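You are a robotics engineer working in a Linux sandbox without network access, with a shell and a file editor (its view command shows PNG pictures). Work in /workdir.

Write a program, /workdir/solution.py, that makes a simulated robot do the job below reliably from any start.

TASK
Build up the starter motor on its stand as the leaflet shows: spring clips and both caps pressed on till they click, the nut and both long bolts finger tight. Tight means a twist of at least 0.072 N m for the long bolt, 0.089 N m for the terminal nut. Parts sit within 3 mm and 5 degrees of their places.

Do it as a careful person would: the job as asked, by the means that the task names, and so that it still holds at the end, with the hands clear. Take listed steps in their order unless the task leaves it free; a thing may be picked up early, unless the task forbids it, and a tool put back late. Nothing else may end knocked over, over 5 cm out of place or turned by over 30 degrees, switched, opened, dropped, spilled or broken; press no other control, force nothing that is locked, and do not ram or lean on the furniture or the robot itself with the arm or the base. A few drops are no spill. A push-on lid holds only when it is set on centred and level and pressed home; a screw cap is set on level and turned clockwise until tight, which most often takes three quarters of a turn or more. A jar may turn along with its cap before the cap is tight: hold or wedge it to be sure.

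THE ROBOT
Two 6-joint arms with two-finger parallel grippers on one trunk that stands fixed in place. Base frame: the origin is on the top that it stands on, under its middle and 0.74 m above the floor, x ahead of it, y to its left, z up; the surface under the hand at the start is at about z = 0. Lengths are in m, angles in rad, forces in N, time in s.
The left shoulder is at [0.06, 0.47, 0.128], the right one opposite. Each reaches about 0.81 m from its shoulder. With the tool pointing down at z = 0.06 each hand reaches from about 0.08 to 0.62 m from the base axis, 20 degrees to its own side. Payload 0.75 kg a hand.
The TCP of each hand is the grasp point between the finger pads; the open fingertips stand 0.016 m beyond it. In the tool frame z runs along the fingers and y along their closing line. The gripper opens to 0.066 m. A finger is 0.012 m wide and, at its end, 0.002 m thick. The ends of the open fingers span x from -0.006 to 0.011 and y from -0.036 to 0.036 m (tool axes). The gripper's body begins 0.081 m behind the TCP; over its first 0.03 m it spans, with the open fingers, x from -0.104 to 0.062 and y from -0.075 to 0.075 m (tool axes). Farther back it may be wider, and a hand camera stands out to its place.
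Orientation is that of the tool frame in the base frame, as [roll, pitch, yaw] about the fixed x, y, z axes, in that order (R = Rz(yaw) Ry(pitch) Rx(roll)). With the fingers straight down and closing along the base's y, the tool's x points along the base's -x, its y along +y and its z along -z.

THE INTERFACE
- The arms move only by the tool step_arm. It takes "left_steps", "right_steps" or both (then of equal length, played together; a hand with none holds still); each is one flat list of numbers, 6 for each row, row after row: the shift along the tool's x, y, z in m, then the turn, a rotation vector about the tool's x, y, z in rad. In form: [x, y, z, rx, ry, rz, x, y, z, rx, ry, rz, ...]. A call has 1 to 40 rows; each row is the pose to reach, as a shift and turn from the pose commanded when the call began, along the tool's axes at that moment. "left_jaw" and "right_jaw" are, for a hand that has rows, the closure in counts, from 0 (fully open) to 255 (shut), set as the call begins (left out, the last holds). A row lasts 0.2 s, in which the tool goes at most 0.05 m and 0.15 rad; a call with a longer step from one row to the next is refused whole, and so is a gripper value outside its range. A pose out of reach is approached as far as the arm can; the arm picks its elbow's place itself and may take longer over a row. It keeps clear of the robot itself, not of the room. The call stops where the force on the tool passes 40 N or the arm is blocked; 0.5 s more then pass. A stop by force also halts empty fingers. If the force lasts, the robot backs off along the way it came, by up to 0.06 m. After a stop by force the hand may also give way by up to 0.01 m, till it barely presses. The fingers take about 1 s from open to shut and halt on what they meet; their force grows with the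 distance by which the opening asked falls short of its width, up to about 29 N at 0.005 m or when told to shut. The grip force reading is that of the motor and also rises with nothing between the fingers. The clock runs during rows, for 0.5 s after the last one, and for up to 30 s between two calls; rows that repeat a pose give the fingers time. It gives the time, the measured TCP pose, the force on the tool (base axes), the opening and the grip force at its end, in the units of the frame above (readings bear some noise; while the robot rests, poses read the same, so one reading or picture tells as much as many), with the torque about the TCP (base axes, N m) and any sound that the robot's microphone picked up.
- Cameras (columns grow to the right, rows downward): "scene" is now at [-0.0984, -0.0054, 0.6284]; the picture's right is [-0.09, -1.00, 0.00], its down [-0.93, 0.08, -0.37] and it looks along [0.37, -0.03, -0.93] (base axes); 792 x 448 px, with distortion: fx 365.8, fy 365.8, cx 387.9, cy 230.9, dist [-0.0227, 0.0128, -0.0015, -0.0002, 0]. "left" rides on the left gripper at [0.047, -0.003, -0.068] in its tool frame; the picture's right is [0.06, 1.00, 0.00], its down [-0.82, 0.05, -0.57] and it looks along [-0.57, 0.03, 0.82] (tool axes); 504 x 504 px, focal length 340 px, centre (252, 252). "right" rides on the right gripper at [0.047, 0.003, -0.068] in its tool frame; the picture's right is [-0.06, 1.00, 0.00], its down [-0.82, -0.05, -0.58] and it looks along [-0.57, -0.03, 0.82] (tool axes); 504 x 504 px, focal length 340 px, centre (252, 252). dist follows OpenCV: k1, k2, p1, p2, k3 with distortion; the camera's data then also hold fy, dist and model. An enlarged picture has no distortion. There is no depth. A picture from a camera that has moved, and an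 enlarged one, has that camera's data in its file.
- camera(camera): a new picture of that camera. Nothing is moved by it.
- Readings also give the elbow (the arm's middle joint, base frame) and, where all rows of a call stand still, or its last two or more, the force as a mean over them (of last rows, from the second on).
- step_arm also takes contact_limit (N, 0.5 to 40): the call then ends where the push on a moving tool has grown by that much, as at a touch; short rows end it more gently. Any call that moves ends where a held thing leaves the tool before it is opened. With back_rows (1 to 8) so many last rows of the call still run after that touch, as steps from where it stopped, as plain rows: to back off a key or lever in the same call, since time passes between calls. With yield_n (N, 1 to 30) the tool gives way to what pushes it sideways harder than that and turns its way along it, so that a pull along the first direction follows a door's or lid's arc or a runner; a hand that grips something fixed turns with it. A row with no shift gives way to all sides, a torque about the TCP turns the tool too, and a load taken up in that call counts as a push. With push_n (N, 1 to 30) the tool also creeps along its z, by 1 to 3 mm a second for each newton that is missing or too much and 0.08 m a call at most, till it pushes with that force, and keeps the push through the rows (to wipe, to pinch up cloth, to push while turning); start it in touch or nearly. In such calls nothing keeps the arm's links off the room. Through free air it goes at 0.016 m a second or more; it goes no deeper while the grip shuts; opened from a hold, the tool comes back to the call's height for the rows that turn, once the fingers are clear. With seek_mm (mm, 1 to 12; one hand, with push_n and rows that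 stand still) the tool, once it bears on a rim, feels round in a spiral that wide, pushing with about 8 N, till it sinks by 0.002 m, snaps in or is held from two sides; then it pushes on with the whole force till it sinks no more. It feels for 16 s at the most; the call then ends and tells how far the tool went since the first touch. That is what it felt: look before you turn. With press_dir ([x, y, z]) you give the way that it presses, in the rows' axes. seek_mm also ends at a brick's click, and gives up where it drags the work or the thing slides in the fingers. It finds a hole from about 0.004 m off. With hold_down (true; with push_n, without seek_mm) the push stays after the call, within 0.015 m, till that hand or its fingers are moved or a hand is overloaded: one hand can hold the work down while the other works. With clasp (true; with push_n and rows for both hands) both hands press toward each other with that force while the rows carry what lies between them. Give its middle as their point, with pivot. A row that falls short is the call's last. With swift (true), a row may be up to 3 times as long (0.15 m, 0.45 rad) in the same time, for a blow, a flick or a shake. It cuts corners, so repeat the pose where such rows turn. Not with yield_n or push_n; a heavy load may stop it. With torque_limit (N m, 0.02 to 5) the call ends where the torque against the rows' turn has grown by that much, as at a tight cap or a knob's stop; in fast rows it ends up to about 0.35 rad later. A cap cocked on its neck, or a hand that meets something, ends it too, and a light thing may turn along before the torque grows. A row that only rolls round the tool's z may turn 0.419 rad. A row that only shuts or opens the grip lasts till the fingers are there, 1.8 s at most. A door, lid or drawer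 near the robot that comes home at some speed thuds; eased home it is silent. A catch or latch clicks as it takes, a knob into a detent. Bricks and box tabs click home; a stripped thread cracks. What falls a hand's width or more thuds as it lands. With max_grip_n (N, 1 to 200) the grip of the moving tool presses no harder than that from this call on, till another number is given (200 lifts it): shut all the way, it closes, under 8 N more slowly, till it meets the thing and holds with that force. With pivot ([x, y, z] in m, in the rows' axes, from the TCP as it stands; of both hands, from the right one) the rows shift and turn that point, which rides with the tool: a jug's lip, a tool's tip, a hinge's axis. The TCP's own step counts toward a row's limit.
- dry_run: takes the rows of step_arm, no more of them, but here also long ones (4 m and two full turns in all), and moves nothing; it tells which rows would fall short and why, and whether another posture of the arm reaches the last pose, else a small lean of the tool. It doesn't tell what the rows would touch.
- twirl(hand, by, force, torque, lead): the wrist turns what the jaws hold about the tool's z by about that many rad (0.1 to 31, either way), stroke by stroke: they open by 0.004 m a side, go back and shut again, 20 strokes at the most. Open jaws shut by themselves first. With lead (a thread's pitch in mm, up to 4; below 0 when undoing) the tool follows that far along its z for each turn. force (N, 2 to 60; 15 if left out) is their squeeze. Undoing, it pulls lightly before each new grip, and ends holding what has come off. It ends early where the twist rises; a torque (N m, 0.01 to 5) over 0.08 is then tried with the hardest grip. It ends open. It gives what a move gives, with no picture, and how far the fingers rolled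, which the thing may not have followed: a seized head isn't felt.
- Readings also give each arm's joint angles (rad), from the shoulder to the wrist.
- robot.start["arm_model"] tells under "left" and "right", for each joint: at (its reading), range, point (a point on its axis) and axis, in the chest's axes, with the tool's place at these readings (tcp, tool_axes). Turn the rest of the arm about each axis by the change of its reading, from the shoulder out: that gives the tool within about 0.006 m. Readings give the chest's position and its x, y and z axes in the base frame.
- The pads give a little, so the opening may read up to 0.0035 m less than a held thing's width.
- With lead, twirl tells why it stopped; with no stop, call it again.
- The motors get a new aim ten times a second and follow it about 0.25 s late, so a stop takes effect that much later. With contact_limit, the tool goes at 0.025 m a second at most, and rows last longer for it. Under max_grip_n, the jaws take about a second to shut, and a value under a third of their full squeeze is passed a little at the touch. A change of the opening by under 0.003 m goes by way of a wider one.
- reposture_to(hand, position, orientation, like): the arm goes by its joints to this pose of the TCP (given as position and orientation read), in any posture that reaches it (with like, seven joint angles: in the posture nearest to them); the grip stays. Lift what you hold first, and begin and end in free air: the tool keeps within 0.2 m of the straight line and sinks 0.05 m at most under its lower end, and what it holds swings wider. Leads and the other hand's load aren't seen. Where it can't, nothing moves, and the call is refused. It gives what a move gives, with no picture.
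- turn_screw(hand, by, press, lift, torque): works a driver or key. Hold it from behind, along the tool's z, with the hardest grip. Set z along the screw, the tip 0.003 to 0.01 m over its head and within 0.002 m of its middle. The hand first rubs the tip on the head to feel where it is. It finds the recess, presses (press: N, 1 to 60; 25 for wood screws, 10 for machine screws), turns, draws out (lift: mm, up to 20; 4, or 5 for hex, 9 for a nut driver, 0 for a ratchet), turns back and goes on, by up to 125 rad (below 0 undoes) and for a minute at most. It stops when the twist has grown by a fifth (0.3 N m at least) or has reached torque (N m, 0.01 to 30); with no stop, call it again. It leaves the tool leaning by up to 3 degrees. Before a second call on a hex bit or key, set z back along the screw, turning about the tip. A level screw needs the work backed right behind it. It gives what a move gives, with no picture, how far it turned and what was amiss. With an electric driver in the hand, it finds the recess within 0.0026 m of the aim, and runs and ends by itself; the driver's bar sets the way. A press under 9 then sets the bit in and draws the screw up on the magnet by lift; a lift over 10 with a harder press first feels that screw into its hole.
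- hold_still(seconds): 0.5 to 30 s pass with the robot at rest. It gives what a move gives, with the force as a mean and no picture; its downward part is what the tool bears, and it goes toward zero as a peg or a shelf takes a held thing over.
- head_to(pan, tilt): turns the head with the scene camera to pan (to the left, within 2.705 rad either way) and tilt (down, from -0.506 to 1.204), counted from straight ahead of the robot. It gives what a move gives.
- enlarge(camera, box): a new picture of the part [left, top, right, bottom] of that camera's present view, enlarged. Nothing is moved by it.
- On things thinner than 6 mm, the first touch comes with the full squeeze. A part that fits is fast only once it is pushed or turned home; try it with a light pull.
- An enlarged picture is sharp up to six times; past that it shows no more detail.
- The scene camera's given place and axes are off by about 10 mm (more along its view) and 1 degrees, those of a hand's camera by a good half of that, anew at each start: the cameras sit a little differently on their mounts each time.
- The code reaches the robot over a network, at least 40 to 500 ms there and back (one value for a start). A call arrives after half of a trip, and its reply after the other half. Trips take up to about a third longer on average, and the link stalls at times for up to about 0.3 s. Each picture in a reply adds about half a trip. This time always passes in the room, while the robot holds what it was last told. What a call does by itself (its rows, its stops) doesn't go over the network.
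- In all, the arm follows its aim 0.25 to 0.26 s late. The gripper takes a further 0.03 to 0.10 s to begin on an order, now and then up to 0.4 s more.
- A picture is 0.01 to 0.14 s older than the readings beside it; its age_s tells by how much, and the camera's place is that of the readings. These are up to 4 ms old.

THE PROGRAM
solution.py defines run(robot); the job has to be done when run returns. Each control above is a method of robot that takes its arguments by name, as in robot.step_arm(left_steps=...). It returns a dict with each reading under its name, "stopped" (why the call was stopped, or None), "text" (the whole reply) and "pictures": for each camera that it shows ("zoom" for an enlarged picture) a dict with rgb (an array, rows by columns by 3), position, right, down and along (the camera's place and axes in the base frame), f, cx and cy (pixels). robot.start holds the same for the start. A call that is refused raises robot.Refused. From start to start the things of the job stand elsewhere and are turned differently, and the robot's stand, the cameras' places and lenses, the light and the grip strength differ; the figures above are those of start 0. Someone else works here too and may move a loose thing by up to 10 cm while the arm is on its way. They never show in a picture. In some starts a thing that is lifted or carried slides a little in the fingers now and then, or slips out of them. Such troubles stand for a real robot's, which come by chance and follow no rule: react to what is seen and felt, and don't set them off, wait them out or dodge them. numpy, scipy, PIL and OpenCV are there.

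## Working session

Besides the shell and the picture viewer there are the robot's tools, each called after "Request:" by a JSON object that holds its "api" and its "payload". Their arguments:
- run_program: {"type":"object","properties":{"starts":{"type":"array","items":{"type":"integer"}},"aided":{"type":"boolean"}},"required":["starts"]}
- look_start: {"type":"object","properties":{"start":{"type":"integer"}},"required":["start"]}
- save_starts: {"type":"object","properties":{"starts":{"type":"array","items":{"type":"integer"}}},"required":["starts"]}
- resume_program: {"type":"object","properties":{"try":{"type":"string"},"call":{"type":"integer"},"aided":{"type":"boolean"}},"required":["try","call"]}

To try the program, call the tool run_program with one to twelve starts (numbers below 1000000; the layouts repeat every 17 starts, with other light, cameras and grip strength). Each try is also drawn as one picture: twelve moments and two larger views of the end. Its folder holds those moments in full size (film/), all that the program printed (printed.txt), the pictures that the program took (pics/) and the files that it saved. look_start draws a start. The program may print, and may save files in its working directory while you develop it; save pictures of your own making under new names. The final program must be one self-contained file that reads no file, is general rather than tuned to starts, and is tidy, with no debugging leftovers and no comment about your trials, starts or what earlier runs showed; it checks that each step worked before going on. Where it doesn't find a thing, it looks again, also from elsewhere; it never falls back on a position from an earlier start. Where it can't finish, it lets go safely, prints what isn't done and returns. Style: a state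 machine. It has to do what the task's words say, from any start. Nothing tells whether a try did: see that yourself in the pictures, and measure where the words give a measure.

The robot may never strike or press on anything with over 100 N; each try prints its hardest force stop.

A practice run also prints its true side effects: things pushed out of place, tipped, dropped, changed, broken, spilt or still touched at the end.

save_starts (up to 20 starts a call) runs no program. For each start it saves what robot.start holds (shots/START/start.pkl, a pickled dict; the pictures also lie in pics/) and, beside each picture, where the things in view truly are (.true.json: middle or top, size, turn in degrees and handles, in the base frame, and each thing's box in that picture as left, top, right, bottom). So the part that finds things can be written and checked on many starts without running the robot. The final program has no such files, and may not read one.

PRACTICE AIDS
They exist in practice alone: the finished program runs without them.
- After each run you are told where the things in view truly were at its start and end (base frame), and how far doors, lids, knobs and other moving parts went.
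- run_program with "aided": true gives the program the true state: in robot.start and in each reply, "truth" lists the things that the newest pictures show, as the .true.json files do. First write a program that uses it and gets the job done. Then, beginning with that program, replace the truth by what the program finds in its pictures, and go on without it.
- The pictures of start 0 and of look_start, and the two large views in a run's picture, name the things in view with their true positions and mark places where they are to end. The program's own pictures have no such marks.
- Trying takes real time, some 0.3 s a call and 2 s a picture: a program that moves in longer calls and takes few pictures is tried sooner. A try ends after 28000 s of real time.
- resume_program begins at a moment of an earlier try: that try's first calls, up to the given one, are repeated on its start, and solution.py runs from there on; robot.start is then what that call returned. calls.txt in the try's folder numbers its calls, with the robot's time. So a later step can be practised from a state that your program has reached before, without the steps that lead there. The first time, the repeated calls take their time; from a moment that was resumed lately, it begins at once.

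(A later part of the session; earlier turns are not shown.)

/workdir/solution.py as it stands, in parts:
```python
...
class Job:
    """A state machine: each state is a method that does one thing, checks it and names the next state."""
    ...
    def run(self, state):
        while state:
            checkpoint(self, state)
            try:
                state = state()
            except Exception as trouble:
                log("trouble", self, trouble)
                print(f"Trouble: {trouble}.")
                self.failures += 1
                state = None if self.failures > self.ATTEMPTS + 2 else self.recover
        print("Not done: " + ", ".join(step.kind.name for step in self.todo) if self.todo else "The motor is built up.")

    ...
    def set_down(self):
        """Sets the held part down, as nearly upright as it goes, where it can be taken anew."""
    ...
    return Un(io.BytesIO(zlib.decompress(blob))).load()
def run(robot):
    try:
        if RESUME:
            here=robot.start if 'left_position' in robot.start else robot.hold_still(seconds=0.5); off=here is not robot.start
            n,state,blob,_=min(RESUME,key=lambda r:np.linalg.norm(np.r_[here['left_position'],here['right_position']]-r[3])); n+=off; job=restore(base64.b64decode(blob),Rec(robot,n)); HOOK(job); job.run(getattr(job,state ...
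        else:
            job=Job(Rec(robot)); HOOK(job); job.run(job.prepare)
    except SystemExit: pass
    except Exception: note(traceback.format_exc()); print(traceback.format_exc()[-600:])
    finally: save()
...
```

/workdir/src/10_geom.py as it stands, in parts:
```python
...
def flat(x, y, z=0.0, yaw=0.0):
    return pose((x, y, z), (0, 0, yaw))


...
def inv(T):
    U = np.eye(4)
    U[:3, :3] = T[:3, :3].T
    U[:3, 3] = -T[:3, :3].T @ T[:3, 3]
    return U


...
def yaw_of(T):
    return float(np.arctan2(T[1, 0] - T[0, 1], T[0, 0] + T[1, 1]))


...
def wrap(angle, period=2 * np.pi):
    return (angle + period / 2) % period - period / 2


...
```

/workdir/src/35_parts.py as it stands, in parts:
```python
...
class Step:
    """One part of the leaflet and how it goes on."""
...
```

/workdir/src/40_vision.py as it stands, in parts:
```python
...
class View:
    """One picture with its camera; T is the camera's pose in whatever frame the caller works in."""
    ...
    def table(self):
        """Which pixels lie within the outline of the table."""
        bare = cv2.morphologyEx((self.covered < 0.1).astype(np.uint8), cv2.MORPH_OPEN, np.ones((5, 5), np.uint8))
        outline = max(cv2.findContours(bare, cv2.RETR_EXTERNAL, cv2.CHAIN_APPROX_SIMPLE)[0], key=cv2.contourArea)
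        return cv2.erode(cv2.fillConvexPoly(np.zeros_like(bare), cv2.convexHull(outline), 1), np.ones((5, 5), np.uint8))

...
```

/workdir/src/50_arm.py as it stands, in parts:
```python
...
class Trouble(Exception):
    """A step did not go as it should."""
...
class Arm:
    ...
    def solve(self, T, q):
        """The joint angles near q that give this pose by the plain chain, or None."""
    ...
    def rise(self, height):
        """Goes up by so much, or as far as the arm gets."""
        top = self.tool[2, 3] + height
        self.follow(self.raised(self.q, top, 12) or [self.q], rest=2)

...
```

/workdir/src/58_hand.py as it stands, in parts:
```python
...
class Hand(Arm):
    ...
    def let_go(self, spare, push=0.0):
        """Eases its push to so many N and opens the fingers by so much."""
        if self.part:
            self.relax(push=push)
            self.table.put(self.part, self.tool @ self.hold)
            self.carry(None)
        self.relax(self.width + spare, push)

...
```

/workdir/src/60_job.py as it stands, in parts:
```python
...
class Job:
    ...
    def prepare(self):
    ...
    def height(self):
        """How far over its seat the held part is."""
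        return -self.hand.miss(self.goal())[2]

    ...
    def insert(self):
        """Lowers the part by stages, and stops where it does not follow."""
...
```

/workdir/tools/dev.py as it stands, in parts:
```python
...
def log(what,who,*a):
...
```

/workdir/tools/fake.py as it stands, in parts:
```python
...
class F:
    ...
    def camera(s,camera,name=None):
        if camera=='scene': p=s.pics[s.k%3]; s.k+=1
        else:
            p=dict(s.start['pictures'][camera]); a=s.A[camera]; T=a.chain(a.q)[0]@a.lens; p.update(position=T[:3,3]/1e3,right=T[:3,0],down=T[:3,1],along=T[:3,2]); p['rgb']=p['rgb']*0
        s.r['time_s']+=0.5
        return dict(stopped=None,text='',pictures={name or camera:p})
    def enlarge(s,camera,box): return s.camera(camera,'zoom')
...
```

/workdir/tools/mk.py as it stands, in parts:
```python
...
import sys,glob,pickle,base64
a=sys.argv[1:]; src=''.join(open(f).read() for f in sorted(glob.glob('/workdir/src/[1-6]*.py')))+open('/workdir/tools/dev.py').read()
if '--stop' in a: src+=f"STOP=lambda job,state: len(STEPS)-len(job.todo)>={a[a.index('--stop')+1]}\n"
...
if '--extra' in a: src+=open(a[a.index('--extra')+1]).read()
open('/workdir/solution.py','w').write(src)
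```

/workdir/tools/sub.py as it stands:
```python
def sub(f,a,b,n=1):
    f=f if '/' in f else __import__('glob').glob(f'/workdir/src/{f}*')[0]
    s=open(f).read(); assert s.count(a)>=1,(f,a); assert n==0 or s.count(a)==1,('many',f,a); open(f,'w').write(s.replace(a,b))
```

```bash
cd /workdir && cat src/45_room.py src/55_table.py; sed -n 1,74p src/30_models.py; sed -n 100,115p src/30_models.py
```

```text
# ---------------------------------------------------------------- room to move in

def fingers(width):
    """The two fingers at this opening, in the tool frame."""
    shape = Shape(1.0)
    for side in (1, -1):
        near, far, outer, back, inner, *root = (np.array(
            [(9.04, 0, 15.3), (-0.56, -0.08, 15), (9.04, 1.35, 16.3), (15.31, 15.11, -15), (-13.23, 3.51, -20),
             (-0.56, 1.35, 16), (-11.5, 15, -15), (16, 3.5, -20), (-25, 7, -55), (22, 7, -55), (-25, 35, -50), (23, 35, -50)])
            + (0, width / 2, 0)) * (1, side, 1)
        for a, b in ((near, far), (outer, back), (far, inner)):
            shape.line(a, b)
        shape.hull([near, far, outer, back, inner] + root)
    return shape


@lru_cache(maxsize=None)
def hand_points(width, pads=True):
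    """Points on the outside of the hand at this opening, in the tool frame."""
    points = []
    for z in (16, 10, 3, -5, -15, -26, -37, -48, -62):
        back = 16 - z
        xs = np.linspace(np.clip(-0.6 - 0.36 * back, -25, -6 * pads), min(9 + 0.25 * back, 26), 3 + (back > 12) + (back > 40))
        ys = np.linspace(0.1 * back, min(1.4 + 0.44 * back, 28), 2 + (back > 25)) + width / 2
        points += [(x, side * y, z) for x in xs for y in ys for side in (1, -1)]
    rail, camera, housing, motor = (-22, 22, 76, -76, -102), (22, 62, 10, -70, -92), (-113, -40, 24, -97, -138), (-40, 26, 26, -88, -160)
    for x0, x1, half, low, high in (rail, camera, housing, motor):
        xs, ys, zs = (np.linspace(a, b, int(abs(b - a) / 12) + 2) for a, b in ((x0, x1), (-half, half), (low, high)))
        points += [(x, y, low) for x in xs for y in ys]
        points += [(x, y, z) for z in zs[:0:-2] for x in xs for y in ys if x in (x0, x1) or abs(y) == half]
    return np.array(points, float)


class Room:
    """What stands on the table, each thing as a few upright blocks with rounded corners."""

    def __init__(self):
        self.things = {}

    def put(self, name, T, blocks):
        """Each block is x, y, half length, half width, corner radius and top, in the thing's frame."""
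        rows = [np.r_[apply(T, (x, y, 0))[:2], yaw_of(T), hx, hy, r, top + T[2, 3]] for x, y, hx, hy, r, top in blocks]
        self.things[name] = np.array(rows)

    def gap(self, points, without=()):
        """The least distance from the points to anything but the things named."""
        blocks = np.vstack([rows for name, rows in self.things.items() if name not in without])
        low, high = points.min(0) - 40, points.max(0) + 40
        size = np.hypot(blocks[:, 3], blocks[:, 4])[:, None] + blocks[:, 5:6]
        blocks = blocks[((blocks[:, :2] + size > low[:2]) & (blocks[:, :2] - size < high[:2])).all(1) & (blocks[:, 6] > low[2])]
        if not len(blocks):
            return 40.0
        x, y, yaw, hx, hy, r, top = blocks.T[:, :, None]
        dx, dy, c, s = points[:, 0] - x, points[:, 1] - y, np.cos(yaw), np.sin(yaw)
        u, v = np.abs(c * dx + s * dy) - hx, np.abs(c * dy - s * dx) - hy
        aside = np.hypot(np.maximum(u, 0), np.maximum(v, 0)) + np.minimum(np.maximum(u, v), 0) - r
        above = points[:, 2] - top
        gaps = np.hypot(np.maximum(aside, 0), np.maximum(above, 0)) + np.minimum(np.maximum(aside, above), 0)
        return min(40.0, float(gaps.min()))

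    def screens(self, point, eye, without=()):
        """Whether the point lies in or behind anything but the things named, as seen from eye."""
        return self.gap(np.linspace(point, point + 0.6 * (eye - point), 80), without) < 0


# ---------------------------------------------------------------- what lies where

@dataclass(eq=False)
class Part:
    kind: Kind
    T: np.ndarray


def apart(part, other):
    """Below 0 where two sightings lie too near each other to be two things."""
    distance = np.linalg.norm((part.kind.ground(part.T) - other.kind.ground(other.T))[:2, 3])
    return distance - part.kind.radius - 0.3 * other.kind.radius


class Table:
    """Keeps track of the stand, of the parts on it and of the loose ones."""

    def __init__(self, robot):
        self.robot, self.room = robot, Room()
        self.stand, self.rack, self.fitted, self.loose = None, None, {}, []
        self.refuted = []           # sightings that a closer look did not bear out
        self.correction, self.eye = np.eye(4), None
        self.clicks = 0             # heard since the last part was fitted, less those that came undone
        self.room.put("table", np.eye(4), [(0, 0, 900, 900, 0, 0)])
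        self.room.put("wall", np.eye(4), [(0, 856, 900, 200, 0, 900)])
        self.room.put("pole", np.eye(4), [(0, 0, 0, 0, 50, 47), (0, 0, 27, 27, 8, 64), (0, 0, 0, 0, 33, 100), (0, 0, 23, 23, 0, 120),
                                          *((0.36 * (150 - z), 0, 0, 0, 23, z) for z in range(150, 600, 30))])
        for side, y in (("left", 470), ("right", -470)):
            self.room.put(side, flat(60, y), [(0, 0, 0, 0, 66, 80), (0, 0, 0, 0, 42, 430), (-120, 0, 40, 40, 15, 80)])
            for turn in range(4):
                self.room.put((side, "plate", turn), flat(60, y, 0, turn * np.pi / 4), [(0, 0, 102, 42, 0, 10)])

    def put(self, part, T):
        part.T, kind = T, part.kind
        if tilt_of(T) < 0.6:
            self.room.put(part, flat(*T[:3, 3], yaw_of(T)), kind.blocks)
        else:
            half, top = kind.height / 2 * np.sin(tilt_of(T)), apply(T, kind.outside)[:, 2].max()
            self.room.put(part, kind.ground(T) @ flat(0, 0, 0, np.arctan2(T[1, 2], T[0, 2])), [(0, 0, half, 0, kind.radius, top)])

    def forget(self, part):
        self.room.things.pop(part, None)
        self.loose = [other for other in self.loose if other is not part]

    def base_of(self, step):
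        """The fitted part that gives this step's part its place."""
        return next((part for part in self.fitted.values() if part.kind is step.on), None)

    def seat(self, step):
        base = self.base_of(step).T if step.on else self.stand
        return flat(*base[:3, 3], yaw_of(base)) @ flat(*step.seat)

    def screens(self, part, but=None):
        """The things near a part that may hide some of it."""
        things = [(other.kind.shape, other.T) for other in [*self.loose, *self.fitted.values()] if other not in (part, but)]
        things += [(STAND, self.stand), (RACK, self.rack)]
        return [(shape, T, -0.2) for shape, T in things if np.linalg.norm((T - part.T)[:2, 3]) < 130]

    def motor(self):
        """The stand with all that is fitted to it, as one shape in the stand's frame."""
        shape = Shape()
        shape.add(STAND, np.eye(4))
        for part in self.fitted.values():
            shape.add(part.kind.shape, inv(self.stand) @ part.T)
        return shape

    def overview(self):
        """The whole picture of the head's camera, and enlarged ones of the table's left and right half."""
        views = [View(self.robot.camera(camera="scene")["pictures"]["scene"])]
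        for xs, ys in (((-70, 470), (-100, 430)), ((-70, 480), (100, -440))):
            corners = views[0].project([(x, y, 0) for x in xs for y in ys])
            box = np.clip([corners.min(0), corners.max(0)], 0, views[0].size).astype(int)
            views.append(View(self.robot.enlarge(camera="scene", box=box.ravel().tolist())["pictures"]["zoom"]))
        for view in views:
            view.T = self.correction @ view.T
        self.eye = views[0].T[:3, 3]
        return views

    def correct(self, views, T):
        self.correction = T @ self.correction
        for view in views:
            view.T = T @ view.T

    def find_stand(self, views):
        """Finds the stand, and by it and the robot's own feet how the head's camera truly sits."""
        fits = []
        for at in patches(views[0], (0.61, 0.1, -0.43), 70, 4)[:2]:
            for guess in (flat(at[0] + 10, at[1] + 20, z) for z in (-39, -13, 13, 39)):
                cov = carried(spread(10, 10, 18, 1, 1, 1), inv(guess) @ views[0].T) + spread(18, 18, 0.1, 0.01, 0.01, 4)
                fit = locate(views[1:], STAND, guess, cov, ways=turns(range(-21, 22, 3)))
                fits.append(refine(views[1:], STAND, fit.T, fit.T, cov, reaches=(3, 2, 1.5)))
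        fit = max(fits, key=lambda fit: fit.score, default=None)
        if fit is None or fit.score < 0.45:
            raise Trouble("the stand is not to be seen")
        stand = flat(*fit.T[:2, 3], 0, yaw_of(fit.T))
        self.correct(views, stand @ inv(fit.T))
        feet = locate(views[1:], FEET, np.eye(4), spread(18, 18, 1, 0.2, 0.2, 1.2), ways=turns(range(-4, 5)), tries=8)
        if feet.score < 0.3:
            raise Trouble("the robot's feet are not to be seen")
        shift = inv(flat(*feet.T[:2, 3], 0, yaw_of(feet.T)))
        self.correct(views, shift)
        self.stand = shift @ stand
        self.room.put("stand", self.stand, [(0, -20, 70, 95, 0, 10), (-4, 0, 41, 37, 9, 58), (0, 0, 0, 0, 37, 81.5),
                                            (0, 0, 43, 0, 7.5, 81.5), (0, -71.2, 0, 0, 22, 141), (0, -45, 0, 10, 20, 81),
                                            (*BIG_STUD, 0, 0, 4, 162), (*SMALL_STUD, 0, 0, 4, 151)])

    def find_leaflet(self, view):
        """The leaflet is white and leans back from its lower edge."""
        red, blue, light = view.tint.transpose(2, 0, 1)
        white = ((light > -0.05) & (red > 0.1) & (red < 0.3) & (blue > -0.05)).astype(np.uint8)
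        _, labels, stats, middles = cv2.connectedComponentsWithStats(white)
        for n in np.argsort(-stats[1:, cv2.CC_STAT_AREA])[:4] + 1:
            x, y, _ = view.on_level(middles[n], 100)
            if x > 300 and abs(y) < 350:
                columns = np.flatnonzero((labels == n).any(0))
                lowest = len(labels) - 1 - (labels == n)[::-1].argmax(0)[columns]
                slope, row = siegelslopes(lowest, columns)
                along = columns[np.abs(row + slope * columns - lowest) < 2.5]
                a, b = (view.on_level((column, row + slope * column), 0) for column in along[[0, -1]])
                T = flat(*(a + b)[:2] / 2, 0, np.arctan2(b[0] - a[0], a[1] - b[1]))
                half = np.linalg.norm(b - a) / 2 + 5
                self.room.put("leaflet", T, [(0.58 * z + 60, 0, 65, half, 0, z + 10) for z in range(0, 300, 20)])
                return

    def find_rack(self, view):
        """Finds the wooden rack that holds the armature and the bolts."""
        self.room.things.pop("rack", None)
        fits = [locate([view], RACK, flat(*at[:2]), spread(15, 15, 1, 0.3, 0.3, 8), ways=turns(range(-90, 90, 6)))
                for at in patches(view, (0.4, -0.12, -0.5), 45, 40)[:3]]
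        fit = max(fits, key=lambda fit: fit.score, default=None)
        if fit is None or fit.score < 0.25:
            raise Trouble("the rack is not to be seen")
        self.rack = flat(*fit.T[:2, 3], 0, wrap(yaw_of(fit.T), np.pi))
        self.room.put("rack", self.rack, [(0, 0, 32, 75, 0, 54)])

    def find_in_rack(self, view, wanted):
        self.find_rack(view)
        for kind, at, least in RACK_HOLES:
            if kind in wanted:
                hole = self.rack @ flat(*at)
                fit = locate([view], kind.shape, hole, spread(1.5, 1.5, 1, 0.5, 0.5, 10), [(RACK, self.rack, 0)], kind.turns(15), tries=6)
                if fit.score > least:
                    self.add(kind, fit.T, wanted)

    def add(self, kind, T, wanted):
        self.loose.append(Part(kind, T))
        self.put(self.loose[-1], T)
        wanted.remove(kind)

    def sightings(self, view, kind, count, fallen):
        """Where parts of this kind seem to stand, or to lie, in one view, each with how well it fits."""
        found, lies = [], list(kind.lies(10))[bool(kind.lean):None if fallen else 1]
        places = [at for at in patches(view, kind.tint, kind.radius, kind.radius if fallen else 0.6 * kind.height)[:80]
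                  if not self.room.screens(at, view.T[:3, 3])]
        for at in places[:count + 4] if lies else ():
            off = 2 + (max(kind.radius, kind.height / 2) if fallen else kind.radius) / 4
            fits = [locate([view], kind.shape, flat(*at[:2]), spread(off, off, 1, 0.4, 0.4, 10), ways=ways, tries=4) for ways in lies]
            for fit in fits:
                share, tint = silhouette(view, kind.shape, fit.T)
                merit = fit.score + share - 0.4 * np.linalg.norm((tint - kind.tint) / (0.3, 0.2, 1.5))
                merit -= 0.2 * sum(part.kind is kind and apart(part, Part(kind, fit.T)) < 0 for part in self.refuted)
                if fit.score > 0.35 and share > 0.5 and merit > 0.9:
                    standing = flat(*fit.T[:2, 3], 0, yaw_of(fit.T))
                    found.append(((merit - 0.9) * (1 - 0.1 * tilt_of(fit.T)), Part(kind, fit.T if tilt_of(fit.T) > 0.6 else standing)))
        return found

    def find_loose(self, views, wanted, fallen):
        """Finds the wanted parts, the large ones first, and strikes them from that list."""
        for large in (True, False):
            kinds = [kind for kind in wanted if (kind.radius >= 20) == large]
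            found = [one for view in views for kind in set(kinds) for one in self.sightings(view, kind, kinds.count(kind), kind is fallen)]
            found.sort(key=lambda one: -one[0])
            merits, parts = np.zeros((len(kinds), len(found))), {}
            for merit, part in found:
                if self.room.gap(part.kind.ground(part.T)[None, :3, 3] + (0, 0, 3), ("table",)) > 0.3 * part.kind.radius:
                    place = next(n for n, (_, other) in enumerate(found) if apart(other, part) < 0)
                    if parts.setdefault((part.kind, place), part) is part:
                        merits[[kind is part.kind for kind in kinds], place] = merit
            for n, place in zip(*linear_sum_assignment(merits, maximize=True)):
                if merits[n, place]:
                    self.add(kinds[n], parts[kinds[n], place].T, wanted)

    def survey(self, wanted, fallen=None):
        """Looks over the table anew for the wanted kinds, one of which may have fallen over. Parts that are hidden now are kept."""
        views, wanted = self.overview(), list(wanted)
        if self.stand is None:
            self.find_stand(views)
        known = self.loose
        for part in known:
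            self.forget(part)
        self.find_leaflet(views[0])
        self.find_in_rack(views[2], wanted)
        self.find_loose(views[1:], wanted, fallen)
        for part in known:
            if part.kind in wanted and all(np.linalg.norm((part.T - other.T)[:3, 3]) > 10 for other in self.loose):
                self.add(part.kind, part.T, wanted)

    def free_places(self, side):
        """Places on one side of the table in plain view of the head, the roomiest first."""
        places = [np.array([x, side * y, 0.0]) for x in range(20, 340, 20) for y in range(140, 340, 20)]
        shown = [at for at in places if not self.room.screens(at + (0, 0, 5), self.eye)]
        return sorted(shown, key=lambda at: 0.03 * np.hypot(at[0] - 150, at[1] - side * 230) - self.room.gap(at[None], ("table",)))


# ---------------------------------------------------------------- the motor and its parts
# Each part's frame lies under its middle as it stands. The stand's frame lies on the table under the
# motor's axis, with the solenoid toward -y.

EARS, BIG_STUD, SMALL_STUD = ((43.2, 0), (-43.2, 0)), (0, -62.2), (0, -83.3)
BOX_TURNS = np.radians((45, 135, -135, -45))


def stand_shape():
    s = Shape(2.5)
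    s.box(-70.1, 70.1, -115.2, 75.2, 0, 3.9, "t")
    for at in ((-57.2, -102.3), (57.2, -102.3), (-57.2, 62.2), (57.2, 62.2)):
        s.turned([(6.2, 6)], fill=[(4, 6, 10)], at=at)
    s.turned([(37.05, 81.3), (33, 81.3), (32, 80.2), (28, 77.3), (28, 69.3), (20.7, 62.1)],
             [(37.05, 77.3, 81.3, 32), (37.05, 53, 77.3, 28)], [(28, 43, 53)])
    for at in EARS:
        s.turned([(5.7, 81.4)], [(7.3, 65, 81)], at=at)
    for at in ((-36.5, 36.1), (-44.5, -36.3), (35.7, 36.1)):
        s.turned([(9.3, 50.6)], fill=[(9.3, 43, 50.6)], at=at)
    s.prism([(-43, 42), (-52, -40), (0, -32), (40, 0), (42, 42)], 43, 49, "")
    s.turned([(19.7, 140)], [(19.7, 123, 139), (20.9, 83, 123)], [(22, 53, 78)], at=(0, -71.2))
    s.turned([(3, 161.7)], [(3.75, 146, 160.7)], [(7, 141, 144)], at=BIG_STUD)
    return s.turned([(3, 150.6)], [(3.85, 141, 149.6)], at=SMALL_STUD)


def feet_shape():
    """The robot's own feet: that of the head's pole, and the plates under the arms."""
    s = Shape(3).turned([(49.3, 44)], fill=[(19, 44, 600)])
    for side in (1, -1):
        s.outline([(x, side * y, 10) for x, y in ((162, 500), (162, 428), (102, 368), (18, 368), (-20, 406))])
    return s


def rack_shape():
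    s = Shape(3)
    s.box(-31.6, 31.6, -74.2, 74.2, 0, 53.5)
    return s


def holder_shape():
    s = Shape(1.5).turned([(35, 7.2), (31.1, 8.1), (14, 8.1)], fill=[(35, 4, 8, 14)])
    for at in EARS:
        s.turned([(8, 8), (3.8, 7.1)], fill=[(8, 4, 7.9, 3.8)], at=at)
    s.turned([(9.05, 7.1), (4.95, 7.1)], fill=[(9, 4, 7, 5)], at=BIG_STUD)
    s.box(-6.3, 6.3, -45.4, -37.2, 4, 8, "t")
    s.box(-5.5, 5.5, -54, -34, 4, 7, "")
    for turn in BOX_TURNS:
        s.box(15, 28.5, 4.5, 5.9, 8, 16, "", turn)
        s.box(15, 28.5, -5.9, -4.5, 8, 16, "", turn)
        s.box(27.1, 28.5, -4.5, 4.5, 8, 16, "", turn)
        s.outline(apply(flat(0, 0, 16, turn), [(15, 5.25, 0), (27.8, 5.25, 0), (27.8, -5.25, 0), (15, -5.25, 0)]))
    return s


def cover_shape():
    s = Shape(1.5).turned([(35.5, 0.4), (35.5, 30.5), (34, 32), (11, 32), (11, 44.7), (9.8, 46), (5.35, 46)],
                          [(35.5, 0.4, 30.5), (11, 32, 44.7, 5.3)], [(34, 30.5, 32), (9.8, 44.7, 46, 5.3)])
    s.spacing = 0.6                                 # its ears alone tell how it is turned
    for at in EARS:
        s.turned([(7.4, 0.7), (7.3, 31.7), (4.25, 31.7)], [(7.4, 0.7, 31.7)], at=at)
    return s


def brush_shape():
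    s = Shape(0.7)
    s.box(-5.85, 5.85, -3.9, 3.9, 0, 15.5)
    return s


def clip_shape():
    s = Shape(0.8)
    s.box(-5.95, 5.95, -8.15, 8.15, 17, 18.4, "t")
PINION = Shape(1.5).turned([(20, 17.2), (20, 28.8), (18, 30.9), (10, 30.9), (10, 42.5), (7.7, 43), (5.7, 41)],
                           [(20, 17.2, 28.8), (10, 30.9, 42.5, 5.7)], [(18, 28.8, 30.9), (11, 0, 17.2)])
PLATE = Shape(1.5).turned([(31.5, 0.9), (31.5, 7.4), (30, 9), (10.4, 9), (10.4, 18.5), (7.35, 19), (5.35, 17)],
                          [(31.5, 0.9, 7.4), (10.4, 9, 18.5, 5.35)], [(30, 7.4, 9)])
HOUSING = Shape(2).turned([(35, 0.3), (35, 63.9), (32, 63.4)], [(35, 0.3, 63.5, 32)], [(32, 12, 51, 26)])
ARMATURE = Shape(1.5).turned([(4.9, 2), (24, 89.2), (24, 120.7), (12.35, 133.5), (12.35, 154.8), (5, 156.7), (3.1, 178)],
                             [(5, 2, 78), (24, 89.2, 120.7), (12.35, 133.5, 154.8), (5, 156.7, 176)],
                             [(19, 78, 89.2), (19, 120.7, 129), (9, 154.8, 156.5)])
COLLAR = Shape(1).turned([(9.5, 0.3), (9.5, 6.5), (6.5, 7), (5.5, 6), (5.5, 1)], [(9.5, 0.3, 6.5, 5.5)])
GREY_CAP = Shape(1).turned([(11.2, 0.1), (13.4, 0.2), (13.4, 9.7)], [(13.4, 0.2, 9.7)])
RED_CAP = Shape(1).turned([(4, 0.2), (7.5, 0.4), (7.5, 12.3), (7.5, 15.5)], [(7.5, 0.4, 15.5)])
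STAND, FEET, RACK, HOLDER, COVER = stand_shape(), feet_shape(), rack_shape(), holder_shape(), cover_shape()
BRUSH, CLIP, NUT, BOLT = brush_shape(), clip_shape(), nut_shape(), bolt_shape()
```

```bash
cd /workdir && cat tools/dev.py | head -60; cat > /tmp/e.py <<'EOF'
import sys
sys.path.insert(0,'/workdir/tools')
from sub import sub
sub('35',"15, proud=5, torque=0.089","15, proud=5.5, drop=3.5, torque=0.089")
sub('35',"10, proud=3.5, click=True),\n    Step(grey","10, proud=3.5, drop=3.8, click=True),\n    Step(grey")
sub('60',"< self.height() - rise < 6.5:","< self.height() - rise < 7:")
sub('60',"""        hand.picture()
        hand.let_go(12)
        hand.rise(50)
        hand.picture()
""","""        hand.picture()  # dev
        hand.let_go(12)
        hand.rise(50)
        hand.picture()  # dev
""")
sub('58',"""        odd, before = shift @ np.linalg.solve(doubt + noise, shift), self.hold
        if odd > 15:""","""        odd, before = shift @ np.linalg.solve(doubt + noise, shift), self.hold  # dev
        if shift @ np.linalg.solve(doubt + noise, shift) > 15:""")
sub('50','''    def picture(self, box=None):
        """A view from the hand's camera, of the whole field or enlarged."""
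        if box is None:
            picture = self.robot.camera(camera=self.side)["pictures"][self.side]
        else:
            picture = self.robot.enlarge(camera=self.side, box=box)["pictures"]["zoom"]
        view = View(picture)
''','''    def picture(self):
        """A view from the hand's camera."""
        view = View(self.robot.camera(camera=self.side)["pictures"][self.side])
''')
sub('60',"""        for fit in fits:
            log("inspected", self, fit.score, fit.count, inv(seat) @ fit.T)
""","""        [log("inspected", self, fit.score, fit.count, inv(seat) @ fit.T) for fit in fits]  # dev
""")
sub('60',"""    def prepare(self):
        self.robot.head_to(pan=0, tilt=1.2)
""","""    def prepare(self):
        \"\"\"Turns the head to the table, a little otherwise after each failure, and takes the hands out of its view.\"\"\"
        self.robot.head_to(pan=0.1 * np.sin(2 * self.failures), tilt=1.2)
        self.table.stand, self.table.correction = None, np.eye(4)
""")
sub('60',"""        if self.table.stand is None or not self.todo:
            return None if spent else self.prepare
""","""        if self.table.rack is None or not self.todo:
            return None if spent else self.prepare if self.todo else self.finish
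""")
sub('55',"""        if fit is None or fit.score < 0.25:
            raise Trouble("the rack is not to be seen")
        self.rack = flat(*fit.T[:2, 3], 0, wrap(yaw_of(fit.T), np.pi))
""","""        if fit and fit.score > 0.25:
            self.rack = flat(*fit.T[:2, 3], 0, wrap(yaw_of(fit.T), np.pi))
        elif self.rack is None:
            raise Trouble("the rack is not to be seen")
""")
EOF
python /tmp/e.py; grep -n "picture(" src/*.py | grep -v "picture()" 
```

```text
# ---------------------------------------------------------------- development only
import pickle, time, traceback, io, base64, zlib
np.set_printoptions(precision=1,suppress=True,linewidth=200)
LOG=[]; FITS=[]; SERVO=[]; CK={}; NOTE=open('note.txt','w'); CTX={'job':None,'t':0}
NAMES={id(v):k for k,v in list(globals().items()) if isinstance(v,(Shape,Kind))}
def note(*a):
    print(LOG[-1]['n'] if LOG else 0,*a,file=NOTE); NOTE.flush()
def tw(T):
    t=twist(T); return np.r_[t[:3],np.degrees(t[3:])].round(2)
class Rec:
    def __init__(s,robot,n=0): s.r=robot; s.start=robot.start; s.n=n; s.Refused=robot.Refused; s.keep('start',{},robot.start)
    def keep(s,name,k,r):
        e={a:b for a,b in r.items() if a not in('pictures','arm_model')}
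        e['pictures']={c:{a:b for a,b in p.items() if a!='rgb'} for c,p in r.get('pictures',{}).items()}
        CTX['t']=r.get('time_s',CTX['t'])
        if 'truth' in r: CTX['truth']=r['truth']
        LOG.append(dict(n=s.n,call=name,args=dict(k),reply=e,wall=time.time()))
    def __getattr__(s,name):
        def f(**k):
            s.n+=1
            r=getattr(s.r,name)(**k); s.keep(name,k,r)
            if r.get('stopped'): note('STOPPED',name,r['stopped'])
            odd=[l for l in r.get('text','').splitlines() if not l.startswith(('stopped','left_','right_','time_s','chest','head pan','left joints','right joints','stops so','every row','taken'))]
            if odd and name not in('camera','enlarge','dry_run'): note('  said:',' | '.join(odd)[:400])
            return r
        return f
def fmt(x):
    if isinstance(x,np.ndarray): return str(tw(x) if x.shape==(4,4) else x)
    if isinstance(x,(float,np.floating)): return f'{x:.1f}'
    if isinstance(x,list): return str([getattr(k,'name',k) for k in x])
    return str(x)
def truth_of(job,T):
    """nearest true thing, in the stand's frame of this run"""
    if not CTX.get('truth'): return ''
    W=job.table.stand@inv(flat(185.5,5))
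    t=min(CTX['truth'],key=lambda t:np.linalg.norm(apply(W,(t['centre'][0]*1e3,t['centre'][1]*1e3,t['foot_top_z'][0]*1e3))-T[:3,3]))
    return f"TRUE {t['name'][-8:]} {np.array(t['centre'][:2])*1e3-(185.5,5)} z{[round(1e3*z) for z in t['foot_top_z']]} yaw {t['yaw']} tilt {t['tilt']}"
def log(what,who,*a):
    if what in('sight','held','fingers'):
        view,shape,fit,others=a; nm=NAMES.get(id(shape),'fingers' if what=='fingers' else 'motor')
        FITS.append(dict(n=LOG[-1]['n'],what=what,name=nm,cam=view.T.copy(),shape=shape if nm in('motor','fingers') else None,fit=dict(fit.__dict__),others=[(NAMES.get(id(o),who.width),U,g) for o,U,g in others]))
        if FITS[-1]['shape'] is not None: FITS[-1]['shape']=dict(shape.__dict__)
        d=inv(fit.prior)@fit.T
        note('   ',what,nm,round(fit.score,2),fit.count,tw(d),'±',np.sqrt(np.diag(fit.doubt))[:5]*[1,1,1,57,57] if fit.doubt is not None else '')
    elif what=='trouble':
        note(' ',what,a[0])
        if not isinstance(a[0],Trouble): note('CRASH',traceback.format_exc()); print('CRASH',traceback.format_exc()[-400:])
    elif what=='lies':
        view,kind,fits=a; note('    lies',*[f"{round(np.degrees(tilt_of(f.T)))}/{round(np.degrees(np.arctan2(f.T[1,2],f.T[0,2])))}:{f.score:.2f}x{f.count}" for f in fits])
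    elif what=='follow':
        start,path,push,rest,moved=a; SERVO.append(dict(n=LOG[-1]['n'],side=who.side,start=start,path=np.array(path),push=push,rest=rest,moved=moved,heading=who.heading.copy(),q=who.q.copy(),qc=who.solve(who.command,who.q),load=who.loads(who.q),part=who.part.kind.name if who.part else None,rise=who.chain(who.q)[2][2],trim=who.trim.copy()))
    elif what=='verify':
        seat,T,seen=a; S=who.table.stand
        note(' ',what,'felt',tw(inv(flat(*seat[:3,3]))@T@inv(flat(0,0,0,yaw_of(seat)))),'seen',None if seen is None else tw(inv(flat(*seat[:3,3]))@seen@inv(flat(0,0,0,yaw_of(seat)))),truth_of(who,T))
    elif what=='part':
        note(' ',what,tw(inv(a[0])@a[1]),(inv(who.table.stand)@a[1])[:3,3],round(np.degrees(yaw_of(a[1]))),truth_of(who,a[1]))
    else: note(' ',what,*map(fmt,a))
class Pk(pickle.Pickler):
src/50_arm.py:184:    def picture(self):
```

```bash
cd /workdir && cat > tools/final.py <<'EOF'
"""final.py: the tidy build, without development lines"""
import ast,glob,re,sys,collections
src=''.join(open(f).read() for f in sorted(glob.glob('/workdir/src/[1-6]*.py')))
drop=set()
for n in ast.walk(ast.parse(src)):
    if isinstance(n,ast.Expr) and isinstance(n.value,ast.Call) and getattr(n.value.func,'id','') in('log','checkpoint'):
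        drop|=set(range(n.lineno,n.end_lineno+1))
lines=[l for i,l in enumerate(src.split('\n'),1) if i not in drop and not l.endswith('# dev')]
head='''"""Builds up the starter motor on its stand, in the leaflet's order.

The head's camera finds the stand and the loose parts. Each hand's camera then fits edge models to the part,
to the fingers and to the motor, which also teaches the arm where it truly is. Job, at the end of this file,
is the state machine:

    prepare > survey > choose > examine > plan > approach > grasp > size_up > bring > align > insert
    > (press) > release > verify > (poke | tighten > stroke) > book > choose ... > finish

A state whose check fails leads to recover, and from there to survey, search, inspect, size_up or set_down.
"""
'''
out=head+'\n'.join(lines).rstrip()+'''


def run(robot):
    job = Job(robot)
    job.run(job.prepare)
'''
out=re.sub(r'\n+(\n# -{20,})',r'\n\n\1',out)
tree=ast.parse(out)
for f in ast.walk(tree):
    if isinstance(f,ast.FunctionDef):
        st={n.id for n in ast.walk(f) if isinstance(n,ast.Name) and isinstance(n.ctx,ast.Store)}|{a.arg for a in f.args.args}
        ld={n.id for n in ast.walk(f) if isinstance(n,ast.Name) and isinstance(n.ctx,ast.Load)}
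        if st-ld-{'_','self'}: print('unused in',f.name,st-ld-{'_','self'})
words=collections.Counter(re.findall(r'\w+',out))
for n in ast.walk(tree):
    names=[n.name] if isinstance(n,(ast.FunctionDef,ast.ClassDef)) else [a.asname or a.name for a in n.names] if isinstance(n,(ast.Import,ast.ImportFrom)) else [n.id] if isinstance(n,ast.Name) and isinstance(n.ctx,ast.Store) else [n.attr] if isinstance(n,ast.Attribute) and isinstance(n.ctx,ast.Store) else []
    for name in names:
        if words[name]<2: print('once',name)
loads={n.attr for n in ast.walk(tree) if isinstance(n,ast.Attribute) and isinstance(n.ctx,ast.Load)}
print('attrs never read',{n.attr for n in ast.walk(tree) if isinstance(n,ast.Attribute) and isinstance(n.ctx,ast.Store)}-loads)
print('left over',re.findall(r'\b(?:log|checkpoint|open|pickle)\(.{0,20}',out.replace('np.log(','')))
print(len(out.split('\n')),'lines, longest',max(map(len,out.split('\n'))))
open(sys.argv[1] if len(sys.argv)>1 else '/workdir/solution.py','w').write(out)
EOF
python tools/final.py; awk 'length>130' solution.py | wc -l; python -c "import solution"; cat tools/fakes.sh; sed -n 1,200p tools/fake*.py | grep -n "import\|solution" 
```

```text
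attrs never read {'scale'}
left over []
2132 lines, longest 144
17
#!/bin/bash
cd /workdir; printf "%s\n" "$@" | xargs -P2 -I{} sh -c 'python tools/fake.py {} > /tmp/f{}.txt 2>&1'
for n in "$@"; do echo "$n: $(tail -n 2 /tmp/f$n.txt | paste -sd' ')"; grep -h "CHOOSE\|grips\|trouble" /tmp/fake$n/note.txt | cut -c1-100 | paste -sd' ' | sed 's/[0-9]* \[/\n[/g' | grep -v "grips 1[23]\.[0-9] [a-z]* [0-9.]* [0-9.]* True $" | grep grips\\\|trouble; done
2:import sys,pickle,json,numpy as np,os,time
4:from data import load,pic
5:import solution as S
6:from scipy.spatial.transform import Rotation
```

```bash
cd /workdir && grep -n "\.scale" src/*.py tools/*.py | head; awk 'length>130{print FILENAME":"FNR": "$0}' src/*.py | grep -v "log("
```

```text
src/40_vision.py:85:        self.index, self.scale = index[plain], float(np.median(scale)) if len(index) else 1.0
tools/lies_fit.py:14:        R.append(dict(T=f.T,score=f.score,count=f.count,px=t.pixels,nm=t.normals,best=best,scale=t.scale,sil=silhouette(v,kind.shape,f.T)))
src/40_vision.py:234:         return cv2.remap(view.tone[..., 0] - view.tone[..., 2], pixels, None, cv2.INTER_LINEAR, borderMode=cv2.BORDER_REPLICATE).mean()
src/45_room.py:28:     rail, camera, housing, motor = (-22, 22, 76, -76, -102), (22, 62, 10, -70, -92), (-113, -40, 24, -97, -138), (-40, 26, 26, -88, -160)
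src/50_arm.py:322:             commands += [self.chain(q + self.lag(q, self.heading, force))[0] for force in np.linspace(0, push, int(push / 3) + 2)[1:]]
src/55_table.py:28:         self.room.put("pole", np.eye(4), [(0, 0, 0, 0, 50, 47), (0, 0, 27, 27, 8, 64), (0, 0, 0, 0, 33, 100), (0, 0, 23, 23, 0, 120),
src/55_table.py:144:                 fit = locate([view], kind.shape, hole, spread(1.5, 1.5, 1, 0.5, 0.5, 10), [(RACK, self.rack, 0)], kind.turns(15), tries=6)
src/55_table.py:160:             fits = [locate([view], kind.shape, flat(*at[:2]), spread(off, off, 1, 0.4, 0.4, 10), ways=ways, tries=4) for ways in lies]
src/55_table.py:167:                     found.append(((merit - 0.9) * (1 - 0.1 * tilt_of(fit.T)), Part(kind, fit.T if tilt_of(fit.T) > 0.6 else standing)))
src/55_table.py:174:             found = [one for view in views for kind in set(kinds) for one in self.sightings(view, kind, kinds.count(kind), kind is fallen)]
src/55_table.py:187:         """Looks over the table anew for the wanted kinds, one of which may have fallen over. Parts that are hidden now are kept."""
src/55_table.py:205:         return sorted(shown, key=lambda at: 0.03 * np.hypot(at[0] - 150, at[1] - side * 230) - self.room.gap(at[None], ("table",)))
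src/58_hand.py:63:         guesses = [(2 + kind.height / 5, ways) for ways in list(kind.lies(10))[bool(kind.lean):]] + [(2.5, [inv(ground) @ part.T])]
src/58_hand.py:105:         swings = [(0, angle, 0) for angle in (-0.3, -0.15, 0.15, 0.3)] + [(angle, 0, 0) for angle in (-0.2, -0.1, 0.1, 0.2) if kind.aside]
src/58_hand.py:108:         fits.append(locate([view], kind.shape, self.hold, slid, others, [pinch @ pose(turn=turn) @ inv(pinch) for turn in swings] + kind.spins))
src/60_job.py:338:         """Presses with the shut fingertips on a part that has not clicked, then on its fellows, one of which may have come undone."""
src/60_job.py:367:         if aside < 2.5 and -3.5 < above < 2.8 + self.proud and max(lean, turn * max(1, step.kind.radius / 22)) < (12 if unclicked else 4.5):
src/60_job.py:379:         seen = hand.sight(view, part.kind.shape, expected, spread(0.6, 0.6, 2.5, 1, 1, 2), self.table.screens(part), part.kind.spins, 0.4)
src/60_job.py:479:                 for rise, doubt in ((self.proud, spread(0.8, 0.8, 3, 1.5, 1.5, 5)), (min(step.entry, 8), spread(3, 3, 5, 10, 10, 8)))
```

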